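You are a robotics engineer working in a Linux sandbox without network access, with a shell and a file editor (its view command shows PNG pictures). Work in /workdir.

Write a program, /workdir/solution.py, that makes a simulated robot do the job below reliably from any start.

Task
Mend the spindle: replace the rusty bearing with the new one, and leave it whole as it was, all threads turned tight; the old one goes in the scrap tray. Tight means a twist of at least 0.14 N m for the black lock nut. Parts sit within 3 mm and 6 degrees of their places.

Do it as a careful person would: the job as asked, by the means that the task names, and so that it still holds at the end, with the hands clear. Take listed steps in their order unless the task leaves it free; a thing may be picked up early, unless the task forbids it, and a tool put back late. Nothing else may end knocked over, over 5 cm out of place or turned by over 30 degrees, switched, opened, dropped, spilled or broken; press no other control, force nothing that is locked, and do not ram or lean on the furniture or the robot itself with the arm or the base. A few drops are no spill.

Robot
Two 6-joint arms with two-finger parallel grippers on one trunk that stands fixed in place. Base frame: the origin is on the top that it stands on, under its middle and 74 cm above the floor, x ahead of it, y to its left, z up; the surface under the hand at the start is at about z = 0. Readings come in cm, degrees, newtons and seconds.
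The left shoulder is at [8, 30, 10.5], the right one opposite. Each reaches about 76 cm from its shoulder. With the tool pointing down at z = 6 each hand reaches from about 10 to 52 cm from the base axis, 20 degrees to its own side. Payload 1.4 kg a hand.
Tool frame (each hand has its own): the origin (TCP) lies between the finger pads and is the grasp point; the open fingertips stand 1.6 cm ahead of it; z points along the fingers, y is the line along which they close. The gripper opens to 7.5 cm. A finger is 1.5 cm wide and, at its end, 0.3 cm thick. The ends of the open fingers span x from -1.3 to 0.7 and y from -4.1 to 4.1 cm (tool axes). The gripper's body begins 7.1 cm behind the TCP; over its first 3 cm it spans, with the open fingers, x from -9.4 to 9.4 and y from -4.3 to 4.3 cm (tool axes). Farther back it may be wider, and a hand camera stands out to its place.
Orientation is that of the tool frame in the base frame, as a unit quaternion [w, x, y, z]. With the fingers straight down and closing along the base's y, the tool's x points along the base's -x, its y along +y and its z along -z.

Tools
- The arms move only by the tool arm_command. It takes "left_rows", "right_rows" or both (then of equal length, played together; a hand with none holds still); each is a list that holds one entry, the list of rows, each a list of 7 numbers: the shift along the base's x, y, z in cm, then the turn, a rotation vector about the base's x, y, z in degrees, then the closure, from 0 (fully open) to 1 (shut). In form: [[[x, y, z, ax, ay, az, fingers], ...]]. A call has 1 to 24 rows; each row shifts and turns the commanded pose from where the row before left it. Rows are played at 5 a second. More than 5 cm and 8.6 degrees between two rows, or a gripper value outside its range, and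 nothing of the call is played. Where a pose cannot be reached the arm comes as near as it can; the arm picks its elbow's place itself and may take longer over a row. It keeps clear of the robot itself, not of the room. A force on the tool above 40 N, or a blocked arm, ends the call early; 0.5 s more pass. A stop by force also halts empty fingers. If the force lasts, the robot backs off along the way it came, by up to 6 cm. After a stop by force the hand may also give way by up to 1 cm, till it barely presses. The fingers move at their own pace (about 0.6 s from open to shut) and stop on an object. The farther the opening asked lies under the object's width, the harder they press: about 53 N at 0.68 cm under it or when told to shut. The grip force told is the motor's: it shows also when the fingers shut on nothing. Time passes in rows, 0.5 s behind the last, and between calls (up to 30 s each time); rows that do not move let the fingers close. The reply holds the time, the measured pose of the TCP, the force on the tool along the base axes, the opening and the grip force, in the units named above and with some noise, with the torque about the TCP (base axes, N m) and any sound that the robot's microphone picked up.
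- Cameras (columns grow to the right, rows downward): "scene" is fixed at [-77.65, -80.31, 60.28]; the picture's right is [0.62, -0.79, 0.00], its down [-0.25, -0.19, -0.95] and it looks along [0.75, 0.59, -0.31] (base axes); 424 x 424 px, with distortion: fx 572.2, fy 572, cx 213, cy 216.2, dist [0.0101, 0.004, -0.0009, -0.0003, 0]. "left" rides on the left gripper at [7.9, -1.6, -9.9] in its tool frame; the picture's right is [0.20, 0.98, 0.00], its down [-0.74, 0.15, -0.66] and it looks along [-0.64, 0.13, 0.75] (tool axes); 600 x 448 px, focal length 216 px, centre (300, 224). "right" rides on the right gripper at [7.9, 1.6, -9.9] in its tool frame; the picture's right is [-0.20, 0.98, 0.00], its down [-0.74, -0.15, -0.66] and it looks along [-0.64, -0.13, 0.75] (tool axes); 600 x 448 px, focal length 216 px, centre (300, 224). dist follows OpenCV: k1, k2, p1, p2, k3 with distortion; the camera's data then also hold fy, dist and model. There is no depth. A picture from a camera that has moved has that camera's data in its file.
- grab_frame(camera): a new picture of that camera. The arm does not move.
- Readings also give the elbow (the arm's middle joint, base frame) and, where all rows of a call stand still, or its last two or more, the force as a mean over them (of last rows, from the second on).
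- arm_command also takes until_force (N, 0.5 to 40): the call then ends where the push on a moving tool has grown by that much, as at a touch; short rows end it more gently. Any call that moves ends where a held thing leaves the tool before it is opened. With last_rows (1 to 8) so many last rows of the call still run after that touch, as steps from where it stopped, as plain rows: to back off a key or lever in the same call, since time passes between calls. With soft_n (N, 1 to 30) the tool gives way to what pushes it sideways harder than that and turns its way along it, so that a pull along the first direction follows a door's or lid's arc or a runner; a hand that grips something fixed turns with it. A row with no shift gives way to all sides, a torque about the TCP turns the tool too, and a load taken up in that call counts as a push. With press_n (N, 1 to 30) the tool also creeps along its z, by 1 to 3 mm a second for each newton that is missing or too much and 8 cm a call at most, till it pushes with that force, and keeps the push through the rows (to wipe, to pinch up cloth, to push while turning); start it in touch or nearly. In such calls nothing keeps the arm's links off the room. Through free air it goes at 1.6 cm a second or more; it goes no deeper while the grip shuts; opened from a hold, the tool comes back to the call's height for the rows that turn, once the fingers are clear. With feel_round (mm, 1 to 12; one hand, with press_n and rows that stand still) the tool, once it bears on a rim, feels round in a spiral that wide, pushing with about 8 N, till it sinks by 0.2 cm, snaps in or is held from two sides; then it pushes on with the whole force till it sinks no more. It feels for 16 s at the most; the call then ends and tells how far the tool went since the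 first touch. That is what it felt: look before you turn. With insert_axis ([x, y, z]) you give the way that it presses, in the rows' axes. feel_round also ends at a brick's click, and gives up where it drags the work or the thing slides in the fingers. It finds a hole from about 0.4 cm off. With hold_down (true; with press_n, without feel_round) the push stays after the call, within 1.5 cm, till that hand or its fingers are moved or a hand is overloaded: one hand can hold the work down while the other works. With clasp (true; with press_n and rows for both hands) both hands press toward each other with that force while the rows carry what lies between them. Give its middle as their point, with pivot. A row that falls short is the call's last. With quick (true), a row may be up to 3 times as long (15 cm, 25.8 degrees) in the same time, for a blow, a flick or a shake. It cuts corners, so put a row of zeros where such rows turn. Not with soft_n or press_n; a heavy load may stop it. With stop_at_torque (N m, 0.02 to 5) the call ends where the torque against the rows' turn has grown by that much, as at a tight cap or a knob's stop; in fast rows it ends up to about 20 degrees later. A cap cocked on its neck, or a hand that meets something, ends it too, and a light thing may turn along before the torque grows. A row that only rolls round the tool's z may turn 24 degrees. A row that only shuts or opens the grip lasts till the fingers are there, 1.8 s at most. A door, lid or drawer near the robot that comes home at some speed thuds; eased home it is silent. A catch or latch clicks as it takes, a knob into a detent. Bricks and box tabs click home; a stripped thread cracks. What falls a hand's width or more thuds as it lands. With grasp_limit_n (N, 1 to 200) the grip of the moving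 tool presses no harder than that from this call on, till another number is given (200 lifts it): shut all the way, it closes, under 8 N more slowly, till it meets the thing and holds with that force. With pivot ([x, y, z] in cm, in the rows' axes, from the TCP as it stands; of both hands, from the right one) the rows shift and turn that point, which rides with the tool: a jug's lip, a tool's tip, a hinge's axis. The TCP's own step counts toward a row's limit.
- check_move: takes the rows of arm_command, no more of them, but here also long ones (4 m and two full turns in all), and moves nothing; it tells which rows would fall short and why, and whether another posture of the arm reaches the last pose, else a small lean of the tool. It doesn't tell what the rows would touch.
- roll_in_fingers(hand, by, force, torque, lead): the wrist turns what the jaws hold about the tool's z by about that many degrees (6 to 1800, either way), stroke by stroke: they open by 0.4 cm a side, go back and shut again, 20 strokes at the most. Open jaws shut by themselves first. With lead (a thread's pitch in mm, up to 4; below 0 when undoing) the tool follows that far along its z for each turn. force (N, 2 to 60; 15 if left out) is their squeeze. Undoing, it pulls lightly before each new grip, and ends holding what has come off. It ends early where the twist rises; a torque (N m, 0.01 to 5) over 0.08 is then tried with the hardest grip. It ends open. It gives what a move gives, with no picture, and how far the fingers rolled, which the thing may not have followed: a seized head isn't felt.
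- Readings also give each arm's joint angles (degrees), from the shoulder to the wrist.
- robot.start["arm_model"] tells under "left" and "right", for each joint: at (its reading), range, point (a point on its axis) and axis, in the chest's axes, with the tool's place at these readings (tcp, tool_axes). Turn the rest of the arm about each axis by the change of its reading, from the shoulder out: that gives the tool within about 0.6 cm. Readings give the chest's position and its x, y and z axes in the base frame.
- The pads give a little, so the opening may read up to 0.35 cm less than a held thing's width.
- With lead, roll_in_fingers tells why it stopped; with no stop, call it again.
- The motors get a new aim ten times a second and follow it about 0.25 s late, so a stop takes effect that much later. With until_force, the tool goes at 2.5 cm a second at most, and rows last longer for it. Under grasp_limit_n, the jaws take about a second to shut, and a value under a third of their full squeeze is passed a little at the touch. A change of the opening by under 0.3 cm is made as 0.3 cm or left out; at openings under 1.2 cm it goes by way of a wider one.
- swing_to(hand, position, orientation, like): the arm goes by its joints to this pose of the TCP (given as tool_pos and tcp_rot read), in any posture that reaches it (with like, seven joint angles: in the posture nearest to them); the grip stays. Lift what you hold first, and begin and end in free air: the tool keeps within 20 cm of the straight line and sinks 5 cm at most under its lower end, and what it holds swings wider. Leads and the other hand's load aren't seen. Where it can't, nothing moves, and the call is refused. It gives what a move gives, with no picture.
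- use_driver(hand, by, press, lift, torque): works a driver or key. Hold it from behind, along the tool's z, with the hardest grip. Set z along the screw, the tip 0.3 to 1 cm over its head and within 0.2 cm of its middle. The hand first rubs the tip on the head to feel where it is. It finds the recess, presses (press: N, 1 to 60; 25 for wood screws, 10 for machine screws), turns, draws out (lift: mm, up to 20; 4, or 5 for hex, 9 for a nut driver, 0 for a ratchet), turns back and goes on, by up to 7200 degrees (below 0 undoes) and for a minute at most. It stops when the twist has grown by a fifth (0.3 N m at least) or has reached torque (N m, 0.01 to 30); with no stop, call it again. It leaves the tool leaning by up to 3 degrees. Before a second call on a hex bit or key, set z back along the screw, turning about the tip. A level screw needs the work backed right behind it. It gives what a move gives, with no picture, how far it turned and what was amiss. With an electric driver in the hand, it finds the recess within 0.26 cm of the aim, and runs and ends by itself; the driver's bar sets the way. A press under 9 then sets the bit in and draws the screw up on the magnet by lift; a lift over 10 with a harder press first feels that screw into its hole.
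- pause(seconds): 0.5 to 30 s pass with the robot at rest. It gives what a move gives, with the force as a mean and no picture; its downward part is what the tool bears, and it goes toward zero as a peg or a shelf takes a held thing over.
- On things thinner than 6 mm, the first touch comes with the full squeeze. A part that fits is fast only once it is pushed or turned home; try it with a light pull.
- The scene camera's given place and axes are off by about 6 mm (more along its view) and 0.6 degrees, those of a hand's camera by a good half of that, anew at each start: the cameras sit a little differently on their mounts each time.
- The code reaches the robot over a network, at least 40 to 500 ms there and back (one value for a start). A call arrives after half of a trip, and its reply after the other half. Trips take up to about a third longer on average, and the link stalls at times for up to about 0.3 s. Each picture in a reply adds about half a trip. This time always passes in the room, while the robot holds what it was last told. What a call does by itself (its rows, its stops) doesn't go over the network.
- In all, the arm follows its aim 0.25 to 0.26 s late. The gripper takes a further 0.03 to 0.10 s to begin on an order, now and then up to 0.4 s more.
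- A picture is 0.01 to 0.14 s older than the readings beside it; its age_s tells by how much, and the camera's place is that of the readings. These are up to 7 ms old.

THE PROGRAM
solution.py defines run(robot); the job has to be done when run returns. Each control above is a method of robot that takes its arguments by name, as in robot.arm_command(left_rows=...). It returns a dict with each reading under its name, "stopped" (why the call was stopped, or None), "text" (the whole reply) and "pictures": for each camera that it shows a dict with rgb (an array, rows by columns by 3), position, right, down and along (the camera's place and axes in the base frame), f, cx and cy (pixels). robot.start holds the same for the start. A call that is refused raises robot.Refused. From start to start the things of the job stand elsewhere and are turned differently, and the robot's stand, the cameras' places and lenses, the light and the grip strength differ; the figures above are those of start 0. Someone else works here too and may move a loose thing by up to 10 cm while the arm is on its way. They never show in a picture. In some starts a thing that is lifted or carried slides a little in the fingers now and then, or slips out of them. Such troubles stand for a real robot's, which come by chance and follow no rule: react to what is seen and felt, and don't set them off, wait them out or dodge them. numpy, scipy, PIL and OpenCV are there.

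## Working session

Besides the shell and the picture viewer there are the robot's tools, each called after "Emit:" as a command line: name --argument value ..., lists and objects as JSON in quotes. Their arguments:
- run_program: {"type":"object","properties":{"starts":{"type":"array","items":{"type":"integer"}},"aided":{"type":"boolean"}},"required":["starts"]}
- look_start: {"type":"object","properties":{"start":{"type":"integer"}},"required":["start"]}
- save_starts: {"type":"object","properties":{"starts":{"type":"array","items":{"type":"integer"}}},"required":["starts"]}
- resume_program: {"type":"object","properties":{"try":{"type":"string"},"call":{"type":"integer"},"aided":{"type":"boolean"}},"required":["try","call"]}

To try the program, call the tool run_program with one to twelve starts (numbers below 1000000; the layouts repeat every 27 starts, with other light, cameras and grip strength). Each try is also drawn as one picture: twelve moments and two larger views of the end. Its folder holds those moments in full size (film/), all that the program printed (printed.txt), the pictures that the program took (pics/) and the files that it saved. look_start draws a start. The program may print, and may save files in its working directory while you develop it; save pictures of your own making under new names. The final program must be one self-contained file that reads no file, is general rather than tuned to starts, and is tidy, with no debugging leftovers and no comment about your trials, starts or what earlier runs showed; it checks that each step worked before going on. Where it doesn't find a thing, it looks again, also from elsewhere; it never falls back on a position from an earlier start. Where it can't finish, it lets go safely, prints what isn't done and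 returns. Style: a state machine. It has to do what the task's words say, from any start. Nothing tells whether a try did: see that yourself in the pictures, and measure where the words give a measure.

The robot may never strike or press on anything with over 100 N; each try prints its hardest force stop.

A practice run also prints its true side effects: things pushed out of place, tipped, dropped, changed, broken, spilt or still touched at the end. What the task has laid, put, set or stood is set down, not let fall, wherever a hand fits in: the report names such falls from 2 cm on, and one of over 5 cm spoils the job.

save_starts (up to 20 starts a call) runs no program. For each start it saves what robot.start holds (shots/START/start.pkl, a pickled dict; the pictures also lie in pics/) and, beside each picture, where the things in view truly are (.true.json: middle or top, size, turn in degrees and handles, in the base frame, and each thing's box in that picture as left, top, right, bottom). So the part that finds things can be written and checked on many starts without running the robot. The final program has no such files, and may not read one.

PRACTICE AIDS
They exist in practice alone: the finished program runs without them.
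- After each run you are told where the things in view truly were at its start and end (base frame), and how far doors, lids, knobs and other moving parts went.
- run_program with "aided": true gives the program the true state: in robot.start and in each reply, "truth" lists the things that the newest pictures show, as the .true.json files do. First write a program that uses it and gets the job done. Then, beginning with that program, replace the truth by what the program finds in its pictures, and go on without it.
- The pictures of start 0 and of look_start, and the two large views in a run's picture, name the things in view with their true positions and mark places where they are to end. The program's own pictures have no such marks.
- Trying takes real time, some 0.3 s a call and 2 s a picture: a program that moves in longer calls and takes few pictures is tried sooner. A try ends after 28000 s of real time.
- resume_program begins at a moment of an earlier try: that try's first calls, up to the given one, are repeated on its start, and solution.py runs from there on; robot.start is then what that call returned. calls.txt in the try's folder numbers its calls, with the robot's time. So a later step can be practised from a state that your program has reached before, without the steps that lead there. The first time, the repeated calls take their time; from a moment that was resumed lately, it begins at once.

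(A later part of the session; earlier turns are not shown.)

```bash
cd /workdir; cat > tab.py <<'E'
import json,sys,pickle,glob,os
for s in sorted(int(x) for x in os.listdir('shots')):
    d=json.load(open(f'shots/{s}/pics/000_scene.true.json'))
    st=pickle.load(open(f'shots/{s}/start.pkl','rb'))
    T={t['name']:t for t in d['things']}
    stack=sorted([t for t in d['things'] if 'centre' in t and t['centre'][:2]==T['rusty bearing']['centre'][:2]],key=lambda t:t['centre'][2])
    others=[n for n in T if T[n] not in stack and n not in('scrap','new bearing','scrap tray','leaflet')]
    print(s,'sp',T['rusty bearing']['centre'],'new',T['new bearing']['centre'][:2],'vis' if 'box' in T['new bearing'] else 'HID','tray',T['scrap tray']['centre'][:2],T['scrap tray']['yaw'],'leaf',T['leaflet']['centre'][:2],T['leaflet']['yaw'],'cam',st['pictures']['scene']['position'].round(0), ''.join(t['name'][0]+str(t['foot_top_z'][1]) for t in stack),len(others))
E
python3 tab.py; python3 -c "
from PIL import Image
im=Image.new('RGB',(424*4,424*3))
for i in range(12):
    im.paste(Image.open(f'shots/{i}/pics/000_scene.png'),(424*(i%4),424*(i//4)))
im.save('pics/m0.png')
"
```

```text
0 sp [14.0, -5.0, 7.9] new [24.2, 21.0] vis tray [21.0, -35.0] -90.0 leaf [44.6, -13.8] -106.0 cam [-78. -80.  60.] r8.6s10.0r11.2b12.1t13.7b14.5b15.8 2
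1 sp [14.0, -5.0, 7.9] new [7.5, 8.2] vis tray [21.0, -35.0] -90.0 leaf [45.0, -8.4] -102.0 cam [-26. -87.  44.] r8.6s10.0r11.2b12.1t13.7b14.5b15.8 2
2 sp [14.0, -5.0, 7.9] new [5.1, 15.5] vis tray [21.0, -35.0] -90.0 leaf [43.7, 6.1] -95.0 cam [-80. -85.  59.] r8.6s10.0r11.2b12.1t13.7b14.5b15.8 2
3 sp [14.0, 5.0, 7.9] new [4.9, 14.9] vis tray [21.0, -25.0] -90.0 leaf [40.8, -3.0] -82.0 cam [-87. 117.  82.] r8.6s10.0r11.2b12.1t13.7b14.5b15.8 2
4 sp [14.0, -10.0, 7.9] new [23.3, 3.6] vis tray [21.0, -40.0] -90.0 leaf [42.8, -10.8] -81.0 cam [-49.  53.  50.] r8.6s10.0r11.2b12.1t13.7b14.5b15.8 2
5 sp [14.0, 5.0, 7.9] new [17.4, 18.2] vis tray [21.0, -25.0] -90.0 leaf [45.5, 0.4] -92.0 cam [-52. -97.  54.] r8.6s10.0r11.2b12.1t13.7b14.5b15.8 2
6 sp [14.0, -5.0, 7.9] new [20.1, 17.6] vis tray [21.0, -35.0] -90.0 leaf [45.5, -4.2] -82.0 cam [-42.  57.  52.] r8.6s10.0r11.2b12.1t13.7b14.5b15.8 2
7 sp [14.0, -10.0, 7.9] new [17.6, 7.9] vis tray [21.0, -40.0] -90.0 leaf [47.7, -4.0] -79.0 cam [-42.  54.  54.] r8.6s10.0r11.2b12.1t13.7b14.5b15.8 2
8 sp [14.0, -5.0, 7.9] new [22.5, 5.6] vis tray [21.0, -35.0] -90.0 leaf [46.6, -3.9] -79.0 cam [-77.  68.  64.] r8.6s10.0r11.2b12.1t13.7b14.5b15.8 2
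9 sp [14.0, -5.0, 7.9] new [10.5, 15.0] vis tray [21.0, -35.0] -90.0 leaf [41.5, 3.0] -94.0 cam [-31.  68.  43.] r8.6s10.0r11.2b12.1t13.7b14.5b15.8 2
10 sp [14.0, -5.0, 7.9] new [27.1, 1.3] vis tray [21.0, -35.0] -90.0 leaf [45.3, -4.5] -83.0 cam [-36. -76.  48.] r8.6s10.0r11.2b12.1t13.7b14.5b15.8 2
11 sp [14.0, 5.0, 7.9] new [21.2, 34.8] vis tray [21.0, -25.0] -90.0 leaf [46.7, -3.8] -97.0 cam [-56. 101.  42.] r8.6s10.0r11.2b12.1t13.7b14.5b15.8 2
12 sp [14.0, 5.0, 7.9] new [13.7, 23.9] vis tray [21.0, -25.0] -90.0 leaf [44.9, 17.0] -92.0 cam [-47. -97.  65.] r8.6s10.0r11.2b12.1t13.7b14.5b15.8 2
13 sp [14.0, 5.0, 7.9] new [16.7, 19.4] vis tray [21.0, -25.0] -90.0 leaf [42.0, -5.2] -100.0 cam [-43. 183. 107.] r8.6s10.0r11.2b12.1t13.7b15.8 2
14 sp [14.0, -5.0, 7.9] new [9.6, 12.6] vis tray [21.0, -35.0] -90.0 leaf [45.0, -3.7] -89.0 cam [-43.  59.  54.] r8.6s10.0r11.2b12.1t13.7b14.5b15.8 2
15 sp [14.0, -5.0, 7.9] new [16.0, 13.8] vis tray [21.0, -35.0] -90.0 leaf [44.7, 0.4] -90.0 cam [-36. -77.  45.] r8.6s10.0r11.2b12.1t13.7b14.5b15.8 2
16 sp [14.0, 5.0, 7.9] new [20.6, 15.5] vis tray [21.0, -25.0] -90.0 leaf [47.4, -0.3] -92.0 cam [-59. -91.  58.] r8.6s10.0r11.2b12.1t13.7b14.5b15.8 2
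17 sp [14.0, -5.0, 7.9] new [6.9, 10.6] vis tray [21.0, -35.0] -90.0 leaf [33.3, -2.7] -89.0 cam [-72.  86.  50.] r8.6s10.0r11.2b12.1t13.7b14.5b15.8 2
18 sp [14.0, -5.0, 7.9] new [16.1, 15.1] vis tray [21.0, -35.0] -90.0 leaf [46.2, -9.5] -82.0 cam [-38. -76.  42.] r8.6s10.0r11.2b12.1t13.7b14.5b15.8 2
19 sp [14.0, -5.0, 7.9] new [21.2, 5.2] vis tray [21.0, -35.0] -90.0 leaf [46.3, -3.9] -96.0 cam [-73. -91.  47.] r8.6s10.0r11.2b12.1t13.7b14.5b15.8 2Traceback (most recent call last):
  File "/workdir/tab.py", line 8, in <module>
    print(s,'sp',T['rusty bearing']['centre'],'new',T['new bearing']['centre'][:2],'vis' if 'box' in T['new bearing'] else 'HID','tray',T['scrap tray']['centre'][:2],T['scrap tray']['yaw'],'leaf',T['leaflet']['centre'][:2],T['leaflet']['yaw'],'cam',st['pictures']['scene']['position'].round(0), ''.join(t['name'][0]+str(t['foot_top_z'][1]) for t in stack),len(others))
                                                    ~^^^^^^^^^^^^^^^
KeyError: 'new bearing'
```

View /workdir/pics/m0.png

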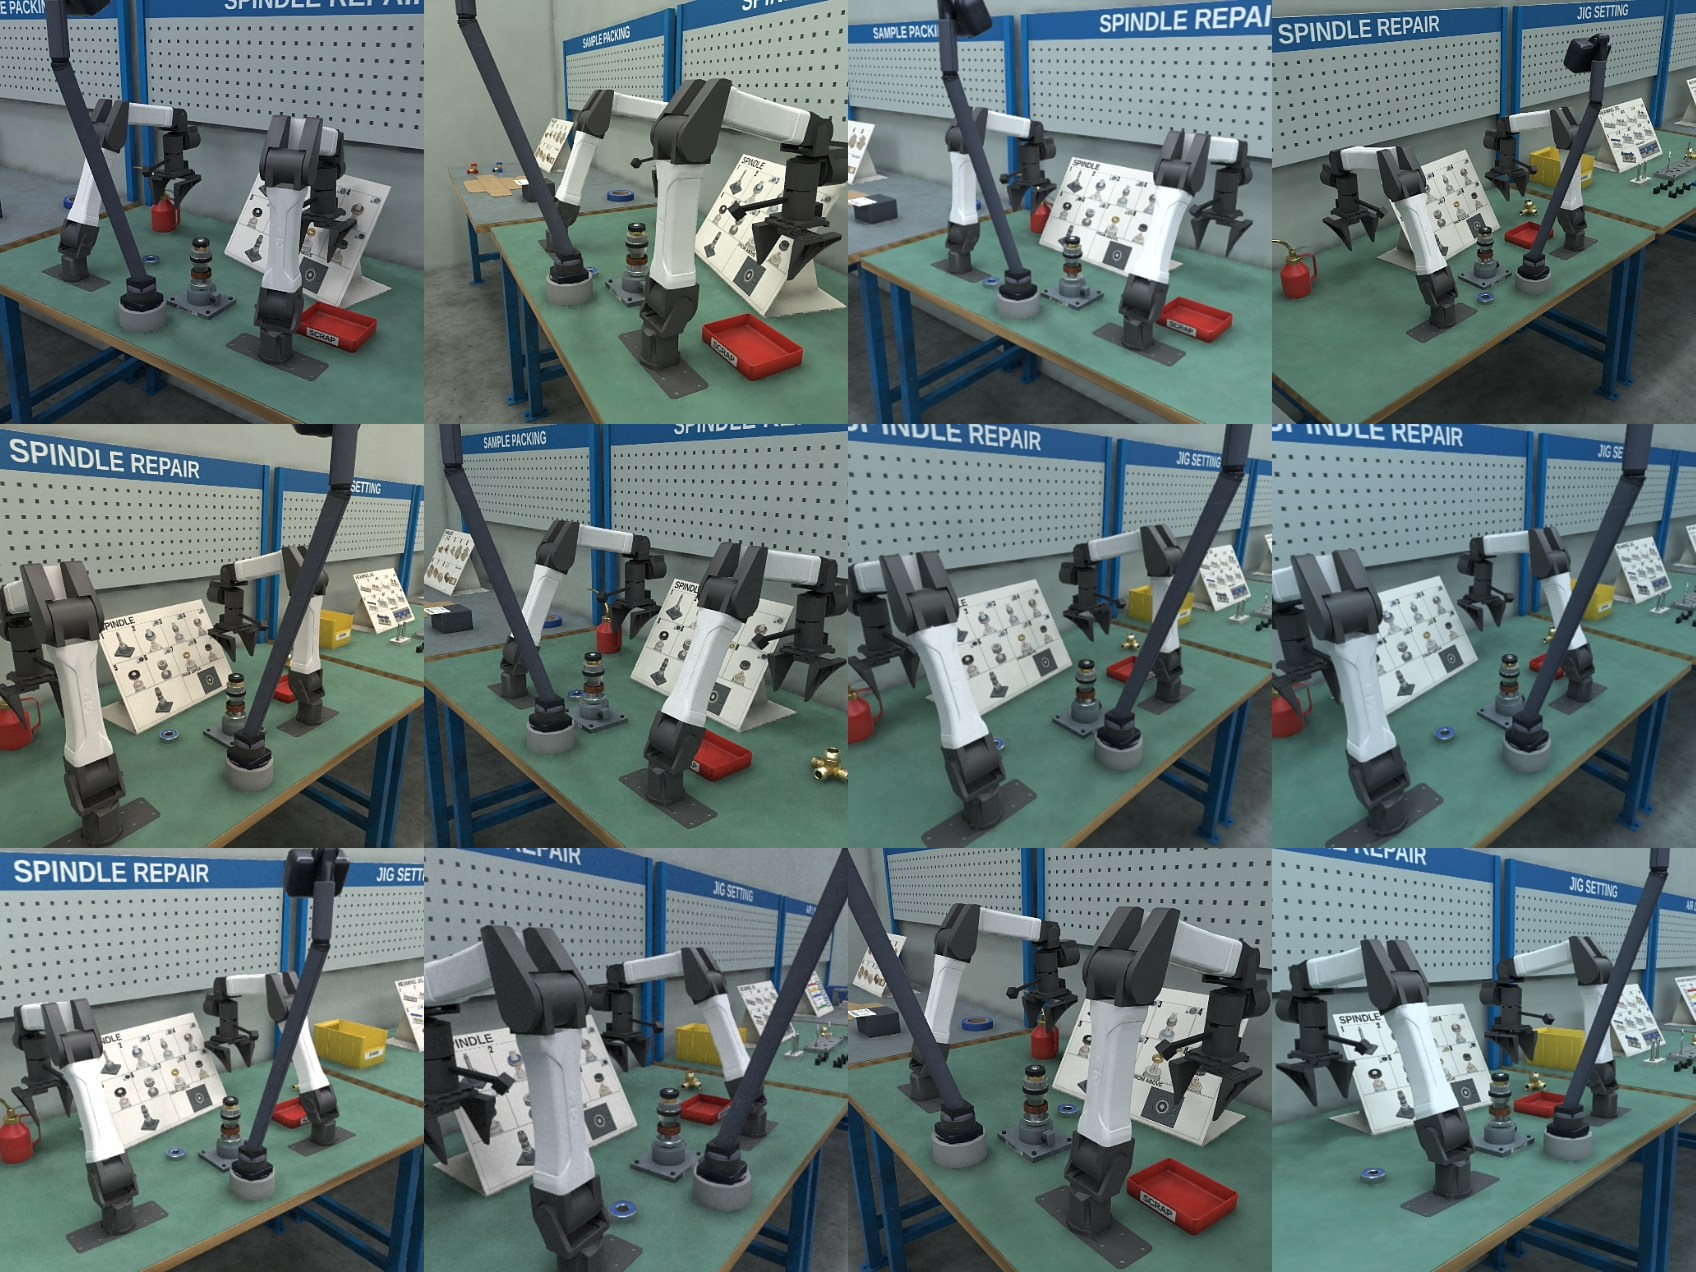

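```bash
cd /workdir; cat > tab.py <<'E'
import json,sys,pickle,glob,os
for s in sorted(int(x) for x in os.listdir('shots')):
    if s<int(sys.argv[1]): continue
    d=json.load(open(f'shots/{s}/pics/000_scene.true.json'))
    st=pickle.load(open(f'shots/{s}/start.pkl','rb'))
    T={t['name']:t for t in d['things']}
    g=lambda n:(T[n]['centre'][:2],T[n]['yaw'],'vis' if 'box' in T[n] else 'HID') if n in T else None
    print(s,'sp',g('rusty bearing'),'new',g('new bearing'),'tray',g('scrap tray'),'leaf',g('leaflet'),'cam',st['pictures']['scene']['position'].round(0),len(T), st['left_tool_pos'],st['right_tool_pos'])
E
python3 tab.py 20; python3 -c "
from PIL import Image
im=Image.new('RGB',(424*4,424*4))
for i in range(12,28):
    im.paste(Image.open(f'shots/{i}/pics/000_scene.png'),(424*((i-12)%4),424*((i-12)//4)))
im.save('pics/m1.png')
"
```

```text
20 sp ([14.0, 5.0], -90.0, 'vis') new None tray ([21.0, -25.0], -90.0, 'vis') leaf ([44.7, -6.6], -78.0, 'vis') cam [-35.  66.  41.] 12 [39.94, 29.55, 10.69] [30.07, -29.58, 12.76]
21 sp ([14.0, 5.0], -90.0, 'vis') new ([22.4, 15.3], 26.0, 'vis') tray ([21.0, -25.0], -90.0, 'vis') leaf ([46.4, 9.0], -102.0, 'vis') cam [-81. -64.  62.] 12 [39.78, 29.47, 12.64] [39.95, -29.48, 11.97]
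22 sp ([14.0, 5.0], -90.0, 'vis') new ([23.7, 15.6], -34.0, 'vis') tray ([21.0, -25.0], -90.0, 'vis') leaf ([41.6, 13.9], -93.0, 'vis') cam [ -32. -103.   64.] 13 [30.6, 29.49, 12.86] [39.81, -29.43, 12.1]
23 sp ([14.0, 5.0], -90.0, 'vis') new ([15.6, 17.4], -16.0, 'vis') tray ([21.0, -25.0], -90.0, 'vis') leaf ([43.2, 0.3], -83.0, 'vis') cam [ -40. -104.   54.] 13 [39.88, 29.43, 11.56] [39.76, -29.48, 12.13]
24 sp ([14.0, -5.0], -90.0, 'vis') new ([12.7, 13.6], -10.0, 'vis') tray ([21.0, -35.0], -90.0, 'vis') leaf ([37.5, 3.3], -90.0, 'vis') cam [-79. 128.  49.] 12 [39.68, 29.79, 11.91] [39.8, -29.58, 12.06]
25 sp ([14.0, 5.0], -90.0, 'vis') new ([16.1, 23.9], 75.0, 'vis') tray ([21.0, -25.0], -90.0, 'vis') leaf ([41.6, 14.6], -99.0, 'vis') cam [-105. -101.   61.] 12 [30.11, 29.5, 14.76] [39.89, -29.41, 12.07]
26 sp ([14.0, -5.0], -90.0, 'vis') new ([28.0, 19.4], 155.0, 'vis') tray ([21.0, -35.0], -90.0, 'vis') leaf ([44.9, -17.1], -101.0, 'vis') cam [-48. -65.  49.] 13 [39.82, 29.44, 11.76] [30.73, -29.55, 12.29]
27 sp ([14.0, -5.0], -90.0, 'vis') new ([24.2, 21.0], 67.0, 'vis') tray ([21.0, -35.0], -90.0, 'vis') leaf ([44.6, -13.8], -106.0, 'vis') cam [-125.  -79.   70.] 13 [39.75, 29.38, 12.01] [29.83, -24.23, 12.6]
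28 sp ([14.0, -5.0], -90.0, 'vis') new ([7.5, 8.2], 159.0, 'vis') tray ([21.0, -35.0], -90.0, 'vis') leaf ([45.0, -8.4], -102.0, 'vis') cam [-45. 140.  78.] 13 [39.42, 29.57, 12.56] [30.54, -29.52, 12.6]
29 sp ([14.0, -5.0], -90.0, 'vis') new ([5.1, 15.5], 68.0, 'vis') tray ([21.0, -35.0], -90.0, 'vis') leaf ([43.7, 6.1], -95.0, 'vis') cam [-49. -69.  48.] 13 [30.67, 29.46, 12.78] [39.86, -29.52, 12.07]
```

View /workdir/pics/m1.png

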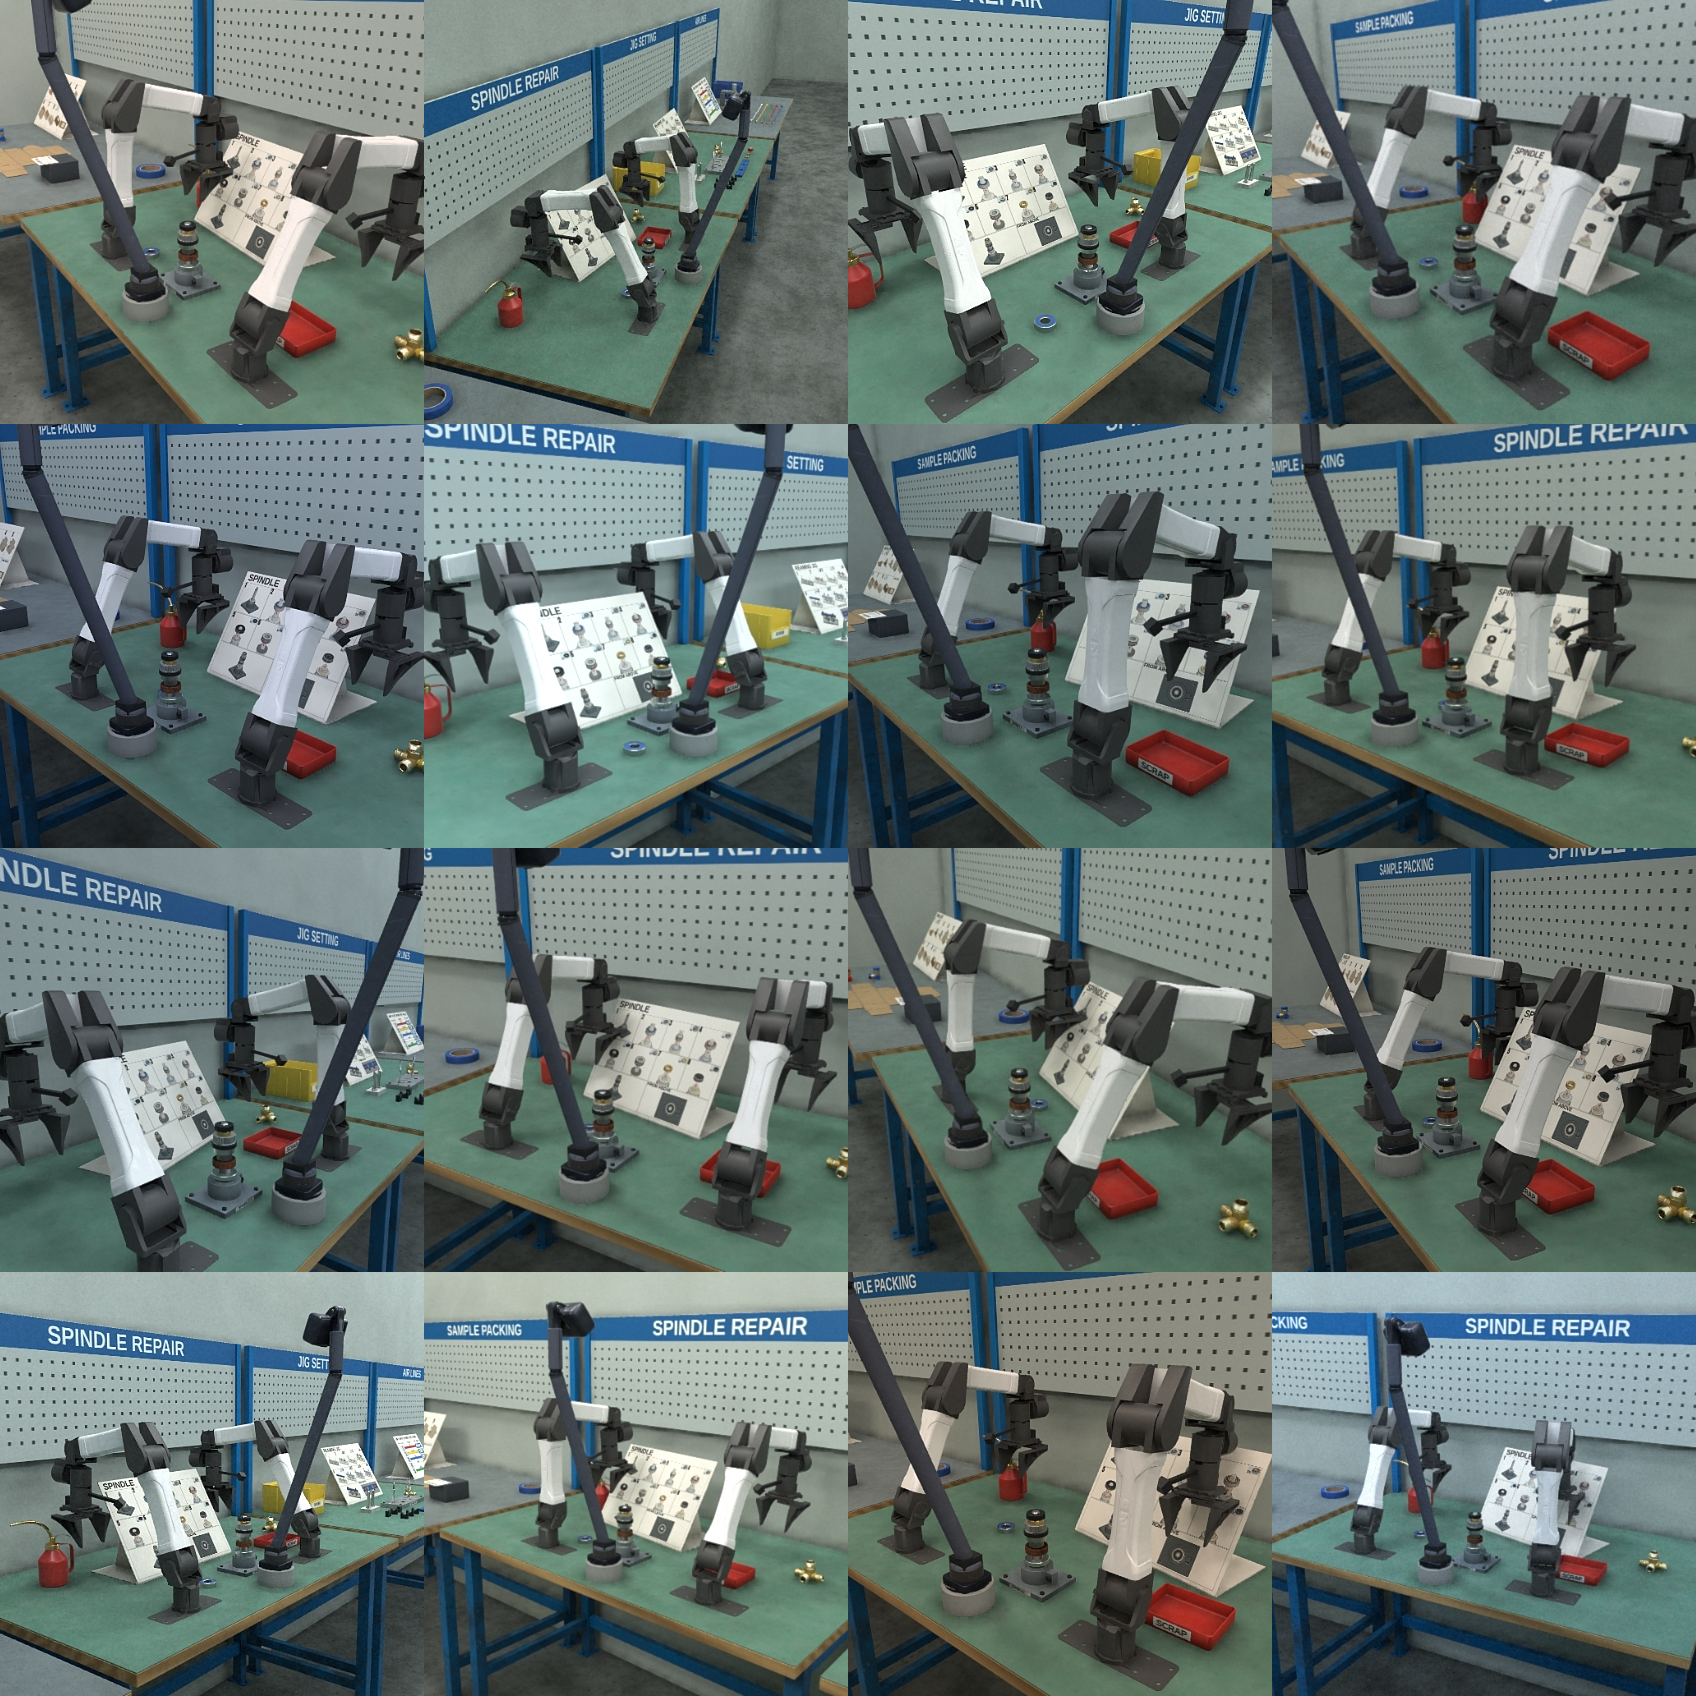

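```bash
cd /workdir; mkdir -p dev; cat > dev/base.py <<'E'
import numpy as np, cv2, pickle, time
from scipy.spatial.transform import Rotation as Rot
np.set_printoptions(precision=2,suppress=True,linewidth=200)
DOWN=np.diag([-1.,1,-1])
def quat2R(q): return Rot.from_quat([q[1],q[2],q[3],q[0]]).as_matrix()
def Rz(d): return Rot.from_euler('z',d,degrees=True).as_matrix()
def Ry(d): return Rot.from_euler('y',d,degrees=True).as_matrix()
def Rx(d): return Rot.from_euler('x',d,degrees=True).as_matrix()
def rv(R): return np.degrees(Rot.from_matrix(R).as_rotvec())
def fromrv(v): return Rot.from_rotvec(np.radians(v)).as_matrix()
def ori(yaw,pitch=0): return Rz(yaw)@Ry(-pitch)@DOWN
class Dev:
    def __init__(s,robot):
        s.r=robot; s.last=robot.start; s.log=[]
        s.cmd={h:(s.pos(h),s.R(h)) for h in('left','right')}
        s.grip={'left':0,'right':0}
    def pos(s,h): return np.array(s.last[h+'_tool_pos'],float)
    def R(s,h): return quat2R(s.last[h+'_tcp_rot'])
    def show(s,h,tag=''):
        l=s.last
        print(tag,'t',l['t'],'pos',s.pos(h),'err',s.pos(h)-s.cmd[h][0],'rerr',rv(s.R(h)@s.cmd[h][1].T),'F',l[h+'_wrist_force'],'T',l[h+'_ft_torque'],'w',l[h+'_gripper_width'],l[h+'_finger_force'],'q',l[h+'_joint angles'],'stop',l['stopped'],'pics',list(l.get('pictures',{})))
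    def move(s,h,p=None,R=None,grip=None,step=3.,astep=8.,hold=0,tag='',**kw):
        p0,R0=s.cmd[h]
        p=p0 if p is None else np.array(p,float); R=R0 if R is None else R
        if grip is not None: s.grip[h]=grip
        d=p-p0; a=rv(R@R0.T)
        n=max(1,int(np.ceil(max(np.linalg.norm(d)/step,np.linalg.norm(a)/astep))))
        rows=[[*map(float,d/n),*map(float,a/n),float(s.grip[h])] for _ in range(n)]+[[0,0,0,0,0,0,float(s.grip[h])]]*hold
        for i in range(0,len(rows),24):
            s.last=s.r.arm_command(**{h+'_rows':[rows[i:i+24]]},**kw)
            if s.last['stopped']: print(s.last['text']); break
        s.cmd[h]=(p,R)
        s.show(h,tag)
        return s.last
    def grab(s,c,tag=''):
        r=s.r.grab_frame(camera=c)
        s.log.append(dict(tag=tag,cam=c,pic=r['pictures'][c],read={k:v for k,v in s.last.items() if k not in('pictures','truth')},truth=r.get('truth')))
        return r
    def save(s): pickle.dump(s.log,open('log.pkl','wb'))
E
cat > dev/e1.py <<'E'
def run(robot):
    d=Dev(robot)
    d.move('right',[24,-24,28],ori(0))
    print(d.last['text'])
    d.move('right',[18,-12,28],ori(0,35))
    r=d.grab('right'); print(r.keys()); print(r['text'])
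    d.move('right',[24,-12,20],ori(0,25))
    d.grab('right')
    d.move('right',[24,-14,26],ori(40,0))
    d.move('right',[14,-5,26],ori(72,0))
    d.grab('right')
    d.move('right',[14,-5,19],ori(72,0))
    d.grab('right')
    d.move('left',[26,24,24],ori(-30,0))
    d.move('left',[18,12,14],ori(-76,15))
    d.grab('left')
    d.move('right',[14,-5,26],ori(72,0))
    d.move('right',[14,-20,26],ori(72,0))
    d.grab('right')
    d.move('left',[16,8,14],ori(-76,30))
    d.grab('left')
    d.grab('scene')
    d.save()
E
cat dev/base.py dev/e1.py > solution.py
```

```text
(no output)
```

Emit:
run_program --starts '[0]' --aided true

```text
start 0: the program ran to its end; ended at 21 s after 19 calls; force stops 1, the hardest at 40 N; side effects: none; picture: runs/004_start0/film.png
truly, at the start (base frame, cm): new bearing middle [24.2, 21.0, 0.7], turned 67.0 degrees; steel spacer sleeve middle [14.0, -5.0, 9.3], turned -90.0 degrees; red bearing middle [14.0, -5.0, 10.6], turned -90.0 degrees; black flinger ring middle [14.0, -5.0, 11.7], turned -90.0 degrees; toothed pulley middle [14.0, -5.0, 12.9], turned -90.0 degrees; brass thrust collar middle [14.0, -5.0, 14.1], turned -90.0 degrees; black lock nut middle [14.0, -5.0, 15.2], turned -90.0 degrees; rusty bearing middle [14.0, -5.0, 7.9], turned -90.0 degrees; scrap top [21.0, -35.0, 0.4], turned -90.0 degrees; oil can middle [47.0, 40.0, 9.3], turned -90.0 degrees; scrap tray middle [21.0, -35.0, 1.5], turned -90.0 degrees; leaflet middle [44.6, -13.8, 13.3], turned -106.0 degrees; yellow-marked valve body middle [34.5, -53.0, 2.5], turned -90.0 degrees
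truly, at the end (base frame, cm): new bearing middle [24.2, 21.0, 0.7], turned 67.0 degrees; steel spacer sleeve middle [14.0, -5.0, 9.3], turned -90.0 degrees; red bearing middle [14.0, -5.0, 10.6], turned -89.0 degrees; black flinger ring middle [14.0, -5.0, 11.7], turned -89.0 degrees; toothed pulley middle [14.0, -5.0, 12.9], turned -89.0 degrees; brass thrust collar middle [14.0, -5.0, 14.1], turned -89.0 degrees; black lock nut middle [14.0, -5.0, 15.2], turned -90.0 degrees; rusty bearing middle [14.0, -5.0, 7.9], turned -90.0 degrees; scrap top [21.0, -35.0, 0.4], turned -90.0 degrees; scrap tray middle [21.0, -35.0, 1.5], turned -90.0 degrees; leaflet middle [44.6, -13.8, 13.3], turned -106.0 degrees; oil can middle [47.0, 40.0, 9.3], turned -90.0 degrees; yellow-marked valve body middle [34.5, -53.0, 2.5], turned -90.0 degrees
one pics []
 t 9.2 pos [19.47 -6.26 15.94] err [  5.47  -1.26 -10.06] rerr [-1.94 -2.4  -0.48] F [5.3, -4.7, 0.6] T [0.12, 0.31, -0.03] w 7.44 0.0 q [63.6, 10.6, 0.0, 85.4, 84.6, 93.0, -8.0] stop None pics []
t: 11.2
left_tool_pos: [39.74, 29.37, 12.0]
left_tcp_rot: [-0.005, -0.001, 1.0, -0.007]
left_wrist_force: [1.8, 0.0, 1.1]
left_ft_torque: [0.0, 0.06, 0.04]
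left_gripper_width: 7.5
left_finger_force: 0.0
left_joint angles: [0.6, 25.1, 0.0, 75.1, 80.4, 89.2, 0.7]
left_elbow: [19.21, 29.89, 34.38]
right_tool_pos: [21.23, -4.46, 11.88]
right_tcp_rot: [0.072, -0.593, 0.802, -0.015]
right_wrist_force: [2.0, -0.3, -3.3]
right_ft_torque: [0.03, 0.03, 0.07]
right_gripper_width: 7.5
right_finger_force: 0.1
right_joint angles: [63.6, 8.7, 0.0, 96.2, 68.6, 95.4, -9.6]
right_elbow: [8.7, -24.6, 36.59]
right joints allow a turn about the tool's z of: [130.0, -110.0]
chest position: [-0.0, -0.02, 10.5]
chest axes: [[1.0, 0.0, 0.0], [0.0, 1.0, 0.0], [0.0, 0.0, 1.0]]
stops so far: 1, the hardest at 40 N
stopped in row 3 (right hand): the force on the tool passed its limit at 40 N (the readings are from after the stop); the commanded pose is now the measured one
 t 11.2 pos [21.23 -4.46 11.88] err [ 7.23  0.54 -7.12] rerr [ 3.46 -7.69  0.96] F [2.0, -0.3, -3.3] T [0.03, 0.03, 0.07] w 7.5 0.1 q [63.6, 8.7, 0.0, 96.2, 68.6, 95.4, -9.6] stop stopped in row 3 (right hand): the force on the tool passed its limit at 40 N (the readings are from after the stop); the commanded pose is now the measured one pics []
 t 13.2 pos [34.05 26.92 17.03] err [ 8.05  2.92 -6.97] rerr [-0.78  0.21 17.48] F [6.8, -0.2, 2.8] T [-0.05, 0.01, 0.02] w 7.5 0.0 q [6.7, 12.8, 0.0, 80.0, 87.2, 89.2, -5.8] stop None pics []
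 t 15.4 pos [25.73 15.28  7.19] err [ 7.73  3.28 -6.81] rerr [-0.21  4.81 17.15] F [4.3, -1.3, 1.8] T [0.04, 0.09, 0.02] w 7.5 0.0 q [34.3, -5.3, 0.0, 120.9, 54.0, 80.5, -23.1] stop None pics []
 t 17.1 pos [21.08 -4.86 19.34] err [ 7.08  0.14 -6.66] rerr [ 3.53 -7.79  0.86] F [-2.3, -5.0, -4.7] T [0.07, -0.05, 0.04] w 7.5 0.1 q [63.5, 9.9, 0.0, 77.6, 85.8, 95.4, -9.7] stop None pics []
 t 18.9 pos [ 21.4  -19.49  19.54] err [ 7.4   0.51 -6.46] rerr [ 3.13 -8.21  0.54] F [-0.4, 4.2, 3.2] T [-0.03, -0.09, -0.14] w 7.5 0.0 q [43.9, -15.8, 0.0, 101.5, 86.1, 93.4, -28.9] stop None pics []
 t 20.5 pos [23.83 11.28  7.28] err [ 7.83  3.28 -6.72] rerr [-1.33  8.56 14.49] F [4.1, -1.6, 2.0] T [0.16, -0.01, -0.01] w 7.5 0.0 q [37.9, -14.7, 0.0, 130.9, 40.2, 72.2, -17.6] stop None pics []
```

```bash
cd /workdir; ls runs/004_start0 runs/004_start0/*/; cat runs/004_start0/printed.txt | cut -c1-330 | head -70; cat runs/004_start0/calls.txt | cut -c1-200
```

```text
runs/004_start0:
calls.txt
film
film.png
log.pkl
pics
printed.txt
solution.py

runs/004_start0/film/:
00_0s.png
01_0s.png
02_5s.png
03_5s.png
04_11s.png
05_11s.png
06_17s.png
07_17s.png
08_21s.png
09_21s.png
10_21s.png
11_21s.png

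runs/004_start0/pics/:
000_left.json
000_left.png
000_right.json
000_right.png
000_scene.json
000_scene.png
003_right.json
003_right.png
006_right.json
006_right.png
009_right.json
009_right.png
012_right.json
012_right.png
015_left.json
015_left.png
019_right.json
019_right.png
021_left.json
021_left.png
022_scene.json
022_scene.png
 t 1.3 pos [ 27.9  -24.22  17.32] err [  3.9   -0.22 -10.68] rerr [0.69 1.03 0.23] F [2.1, 0.0, 0.1] T [0.04, -0.05, 0.07] w 7.5 0.1 q [11.9, 1.0, 0.0, 92.8, 87.0, 89.1, 11.6] stop None pics []
t: 1.3
left_tool_pos: [39.74, 29.35, 12.0]
left_tcp_rot: [-0.005, -0.001, 1.0, -0.007]
left_wrist_force: [-0.3, 0.2, -0.6]
left_ft_torque: [0.01, 0.01, -0.01]
left_gripper_width: 7.5
left_finger_force: 0.1
left_joint angles: [0.6, 25.1, 0.0, 75.1, 80.4, 89.2, 0.7]
left_elbow: [19.21, 29.89, 34.38]
right_tool_pos: [27.9, -24.22, 17.32]
right_tcp_rot: [-0.009, -0.002, 1.0, 0.006]
right_wrist_force: [2.1, 0.0, 0.1]
right_ft_torque: [0.04, -0.05, 0.07]
right_gripper_width: 7.5
right_finger_force: 0.1
right_joint angles: [11.9, 1.0, 0.0, 92.8, 87.0, 89.1, 11.6]
right_elbow: [8.39, -29.5, 36.91]
right hand out of reach, approached as far as the arm can: row 3 (row 3: joint 4 at its end (1 is at the shoulder); short by 2.8 cm and 0.0 degrees)
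right joints allow a turn about the tool's z of: [70.0, -90.0]
chest position: [-0.0, -0.02, 10.5]
chest axes: [[1.0, 0.0, 0.0], [0.0, 1.0, 0.0], [0.0, 0.0, 1.0]]
 t 3.0 pos [ 21.76 -12.14  17.82] err [  3.76  -0.14 -10.18] rerr [0.41 1.06 0.61] F [2.4, 4.0, 4.0] T [0.05, 0.14, 0.03] w 7.5 0.1 q [60.2, -19.1, 0.0, 110.0, 70.0, 118.6, 54.8] stop None pics []
dict_keys(['stopped', 'text', 'taken', 'truth', 'pictures'])
taken
 t 5.0 pos [ 27.91 -12.1   10.13] err [ 3.91 -0.1  -9.87] rerr [ 0.63 -0.18 -0.21] F [-1.8, -1.7, 0.0] T [0.02, -0.03, -0.11] w 7.5 0.0 q [43.3, -8.1, 0.0, 117.8, 51.0, 106.6, 40.8] stop None pics []
 t 7.5 pos [ 27.73 -14.19  15.67] err [  3.73  -0.19 -10.33] rerr [-0.12  0.32 -0.27] F [-5.9, -3.1, -5.0] T [-0.06, -0.13, -0.14] w 7.5 0.1 q [36.5, 9.6, 0.0, 87.0, 83.7, 89.9, -3.2] stop None pics []
 t 9.2 pos [19.47 -6.26 15.94] err [  5.47  -1.26 -10.06] rerr [-1.94 -2.4  -0.48] F [5.3, -4.7, 0.6] T [0.12, 0.31, -0.03] w 7.44 0.0 q [63.6, 10.6, 0.0, 85.4, 84.6, 93.0, -8.0] stop None pics []
t: 11.2
left_tool_pos: [39.74, 29.37, 12.0]
left_tcp_rot: [-0.005, -0.001, 1.0, -0.007]
left_wrist_force: [1.8, 0.0, 1.1]
left_ft_torque: [0.0, 0.06, 0.04]
left_gripper_width: 7.5
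left_finger_force: 0.0
left_joint angles: [0.6, 25.1, 0.0, 75.1, 80.4, 89.2, 0.7]
left_elbow: [19.21, 29.89, 34.38]
right_tool_pos: [21.23, -4.46, 11.88]
right_tcp_rot: [0.072, -0.593, 0.802, -0.015]
right_wrist_force: [2.0, -0.3, -3.3]
right_ft_torque: [0.03, 0.03, 0.07]
right_gripper_width: 7.5
right_finger_force: 0.1
right_joint angles: [63.6, 8.7, 0.0, 96.2, 68.6, 95.4, -9.6]
right_elbow: [8.7, -24.6, 36.59]
right joints allow a turn about the tool's z of: [130.0, -110.0]
chest position: [-0.0, -0.02, 10.5]
chest axes: [[1.0, 0.0, 0.0], [0.0, 1.0, 0.0], [0.0, 0.0, 1.0]]
stops so far: 1, the hardest at 40 N
stopped in row 3 (right hand): the force on the tool passed its limit at 40 N (the readings are from after the stop); the commanded pose is now the measured one
 t 11.2 pos [21.23 -4.46 11.88] err [ 7.23  0.54 -7.12] rerr [ 3.46 -7.69  0.96] F [2.0, -0.3, -3.3] T [0.03, 0.03, 0.07] w 7.5 0.1 q [63.6, 8.7, 0.0, 96.2, 68.6, 95.4, -9.6] stop stopped in row 3 (right hand): the force on the tool passed its limit at 40 N (the readings are from after the stop); the commanded pose is now the me
 t 13.2 pos [34.05 26.92 17.03] err [ 8.05  2.92 -6.97] rerr [-0.78  0.21 17.48] F [6.8, -0.2, 2.8] T [-0.05, 0.01, 0.02] w 7.5 0.0 q [6.7, 12.8, 0.0, 80.0, 87.2, 89.2, -5.8] stop None pics []
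 t 15.4 pos [25.73 15.28  7.19] err [ 7.73  3.28 -6.81] rerr [-0.21  4.81 17.15] F [4.3, -1.3, 1.8] T [0.04, 0.09, 0.02] w 7.5 0.0 q [34.3, -5.3, 0.0, 120.9, 54.0, 80.5, -23.1] stop None pics []
 t 17.1 pos [21.08 -4.86 19.34] err [ 7.08  0.14 -6.66] rerr [ 3.53 -7.79  0.86] F [-2.3, -5.0, -4.7] T [0.07, -0.05, 0.04] w 7.5 0.1 q [63.5, 9.9, 0.0, 77.6, 85.8, 95.4, -9.7] stop None pics []
 t 18.9 pos [ 21.4  -19.49  19.54] err [ 7.4   0.51 -6.46] rerr [ 3.13 -8.21  0.54] F [-0.4, 4.2, 3.2] T [-0.03, -0.09, -0.14] w 7.5 0.0 q [43.9, -15.8, 0.0, 101.5, 86.1, 93.4, -28.9] stop None pics []
 t 20.5 pos [23.83 11.28  7.28] err [ 7.83  3.28 -6.72] rerr [-1.33  8.56 14.49] F [4.1, -1.6, 2.0] T [0.16, -0.01, -0.01] w 7.5 0.0 q [37.9, -14.7, 0.0, 130.9, 40.2, 72.2, -17.6] stop None pics []
1 1.3 s arm_command
2 3.0 s arm_command
3 3.3 s grab_frame
4 5.0 s arm_command
5 5.3 s grab_frame
6 7.5 s arm_command
7 9.2 s arm_command
8 9.5 s grab_frame
9 11.2 s arm_command
10 11.5 s grab_frame
11 13.2 s arm_command
12 15.4 s arm_command
13 15.6 s grab_frame
14 17.1 s arm_command
15 18.9 s arm_command
16 19.2 s grab_frame
17 20.5 s arm_command
18 20.7 s grab_frame
19 21.1 s grab_frame
```

```bash
cd /workdir; python3 -c "
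from PIL import Image
im=Image.new('RGB',(1200,448*2))
for i,n in enumerate(['003_right','009_right','019_right','021_left']):
    im.paste(Image.open(f'runs/004_start0/pics/{n}.png'),(600*(i%2),448*(i//2)))
im.save('pics/a.png')
"
```

```text
(no output)
```

View /workdir/pics/a.png

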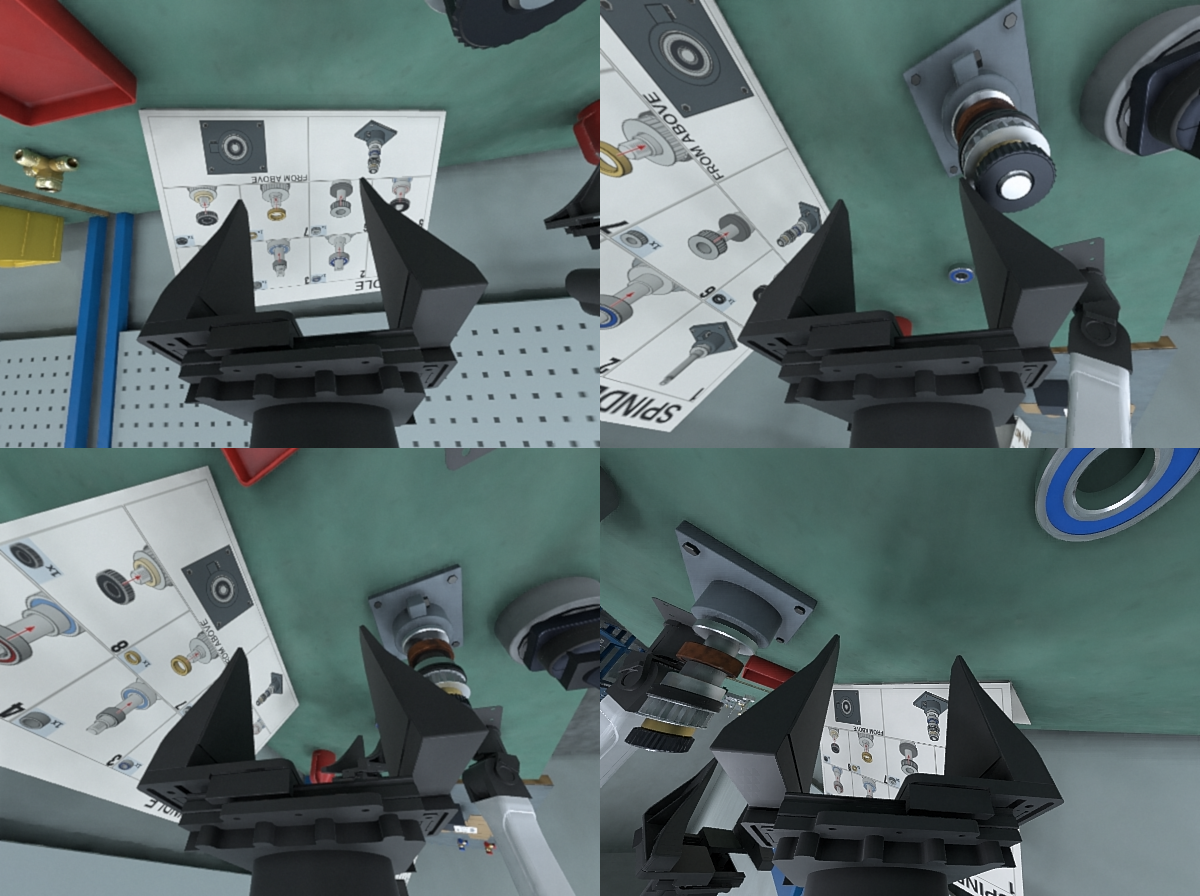

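```bash
cd /workdir; cat >> dev/base.py <<'E'
class Kin:
    """Product-of-exponentials model of one arm."""
    def __init__(s,start,h):
        m=start['arm_model'][h]; c=np.array(start['chest position'],float)
        s.idx=[i for i in range(7) if np.linalg.norm(m['axis'][i])>0.5]
        s.at=np.array(m['at'])[s.idx]; s.lim=np.array(m['range'])[s.idx]
        s.pt=np.array(m['point'])[s.idx]+c
        a=np.array(m['axis'])[s.idx]; s.ax=a/np.linalg.norm(a,axis=1)[:,None]
        s.p0=np.array(m['tcp'])+c; s.R0=Rot.from_matrix(np.array(m['tool_axes']).T).as_matrix()
    def fk(s,q,jac=False):
        R=np.eye(3); t=np.zeros(3); A=[];P=[]
        for a,p,dq in zip(s.ax,s.pt,np.radians(np.asarray(q)-s.at)):
            A.append(R@a); P.append(R@p+t)
            Ri=cv2.Rodrigues(a*dq)[0]; t=t+R@(p-Ri@p); R=R@Ri
        p=R@s.p0+t; Rt=R@s.R0
        if not jac: return p,Rt
        A=np.array(A);P=np.array(P)
        return p,Rt,np.vstack([np.cross(A,p-P).T,A.T]),P
    def ik(s,p,R,q=None):
        q=s.at.copy() if q is None else np.array(q,float)
        for _ in range(60):
            pp,RR,J,_P=s.fk(q,True)
            e=np.r_[p-pp,20*np.radians(rv(R@RR.T))]; J=J*np.array([1,1,1,20,20,20])[:,None]
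            if np.linalg.norm(e)<1e-3: break
            dq=np.degrees(J.T@np.linalg.solve(J@J.T+1.0*np.eye(6),e))
            q=q+dq*min(1,20/np.abs(dq).max())
        return q,np.linalg.norm(e),np.minimum(q-s.lim[:,0],s.lim[:,1]-q).min()
E
cat > dev/k1.py <<'E'
exec(open('dev/base.py').read())
st=pickle.load(open('shots/0/start.pkl','rb'))
log=pickle.load(open('runs/004_start0/log.pkl','rb'))
K={h:Kin(st,h) for h in('left','right')}
for l in log:
    for h in K:
        q=np.array(l['read'][h+'_joint angles'])[K[h].idx]
        p,R=K[h].fk(q)
        if h==l['cam']:
            Rr=quat2R(l['read'][h+'_tcp_rot']);pr=np.array(l['read'][h+'_tool_pos'])
            pic=l['pic']; Rc=np.array([pic['right'],pic['down'],pic['along']]).T
            print(h,q,p-pr,rv(R@Rr.T),'cam in tool',Rr.T@(pic['position']-pr),rv(Rr.T@Rc))
for h,sp in [('right',(14,-10)),('right',(14,-5)),('right',(14,5)),('left',(14,5)),('left',(14,-5)),('left',(14,-10))]:
    b=K[h].pt[0]; yaw=np.degrees(np.arctan2(sp[1]-b[1],sp[0]-b[0]))
    out=[]
    for pit in (0,2,4,6,10,15,20,30):
        for z in np.arange(10,40,.1):
            q,e,m=K[h].ik(np.array([*sp,z]),ori(yaw,pit))
            if m<0 or e>.01: break
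        out.append(round(z,1))
    print(h,sp,round(yaw),out)
E
python3 dev/k1.py
```

```text
right [ 60.2 -19.1 110.   70.  118.6  54.8] [-0.01 -0.03 -0.  ] [-0.03  0.01  0.01] cam in tool [  7.91   1.62 -10.07] [-29.44 -36.23  96.86]
right [ 43.3  -8.1 117.8  51.  106.6  40.8] [-0.02 -0.02  0.  ] [ 0.05 -0.06  0.03] cam in tool [ 7.97  1.63 -9.96] [-29.3  -36.24  96.78]
right [63.6 10.6 85.4 84.6 93.  -8. ] [-0.03 -0.02 -0.01] [ 0.08 -0.02  0.11] cam in tool [  7.96   1.7  -10.01] [-29.49 -36.38  96.79]
right [63.6  8.7 96.2 68.6 95.4 -9.6] [-0.01 -0.06 -0.  ] [-0.12 -0.06 -0.07] cam in tool [  7.91   1.67 -10.02] [-29.46 -36.5   96.97]
left [ 34.3  -5.3 120.9  54.   80.5 -23.1] [ 0.01 -0.03 -0.  ] [ 0.03  0.01 -0.02] cam in tool [ 7.96 -1.58 -9.99] [-34.21 -28.15  74.82]
right [ 43.9 -15.8 101.5  86.1  93.4 -28.9] [ 0.   -0.02  0.01] [ 0.05 -0.07  0.02] cam in tool [  7.95   1.69 -10.01] [-29.5  -36.39  96.89]
left [ 37.9 -14.7 130.9  40.2  72.2 -17.6] [-0.02 -0.   -0.03] [ 0.04 -0.03 -0.01] cam in tool [ 7.97 -1.61 -9.95] [-34.39 -27.89  74.86]
right (14, -10) 68 [np.float64(18.1), np.float64(18.8), np.float64(19.5), np.float64(20.2), np.float64(21.6), np.float64(23.5), np.float64(25.5), np.float64(29.7)]
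right (14, -5) 72 [np.float64(17.8), np.float64(18.6), np.float64(19.4), np.float64(20.2), np.float64(21.9), np.float64(24.0), np.float64(26.1), np.float64(30.6)]
right (14, 5) 77 [np.float64(14.3), np.float64(15.4), np.float64(16.5), np.float64(17.5), np.float64(19.6), np.float64(22.2), np.float64(24.8), np.float64(29.8)]
left (14, 5) -72 [np.float64(17.8), np.float64(18.6), np.float64(19.4), np.float64(20.2), np.float64(21.9), np.float64(24.0), np.float64(26.1), np.float64(30.6)]
left (14, -5) -77 [np.float64(14.3), np.float64(15.4), np.float64(16.5), np.float64(17.5), np.float64(19.7), np.float64(22.2), np.float64(24.8), np.float64(29.8)]
left (14, -10) -79 [np.float64(10.5), np.float64(11.9), np.float64(13.2), np.float64(14.4), np.float64(16.8), np.float64(19.8), np.float64(22.6), np.float64(28.0)]
```

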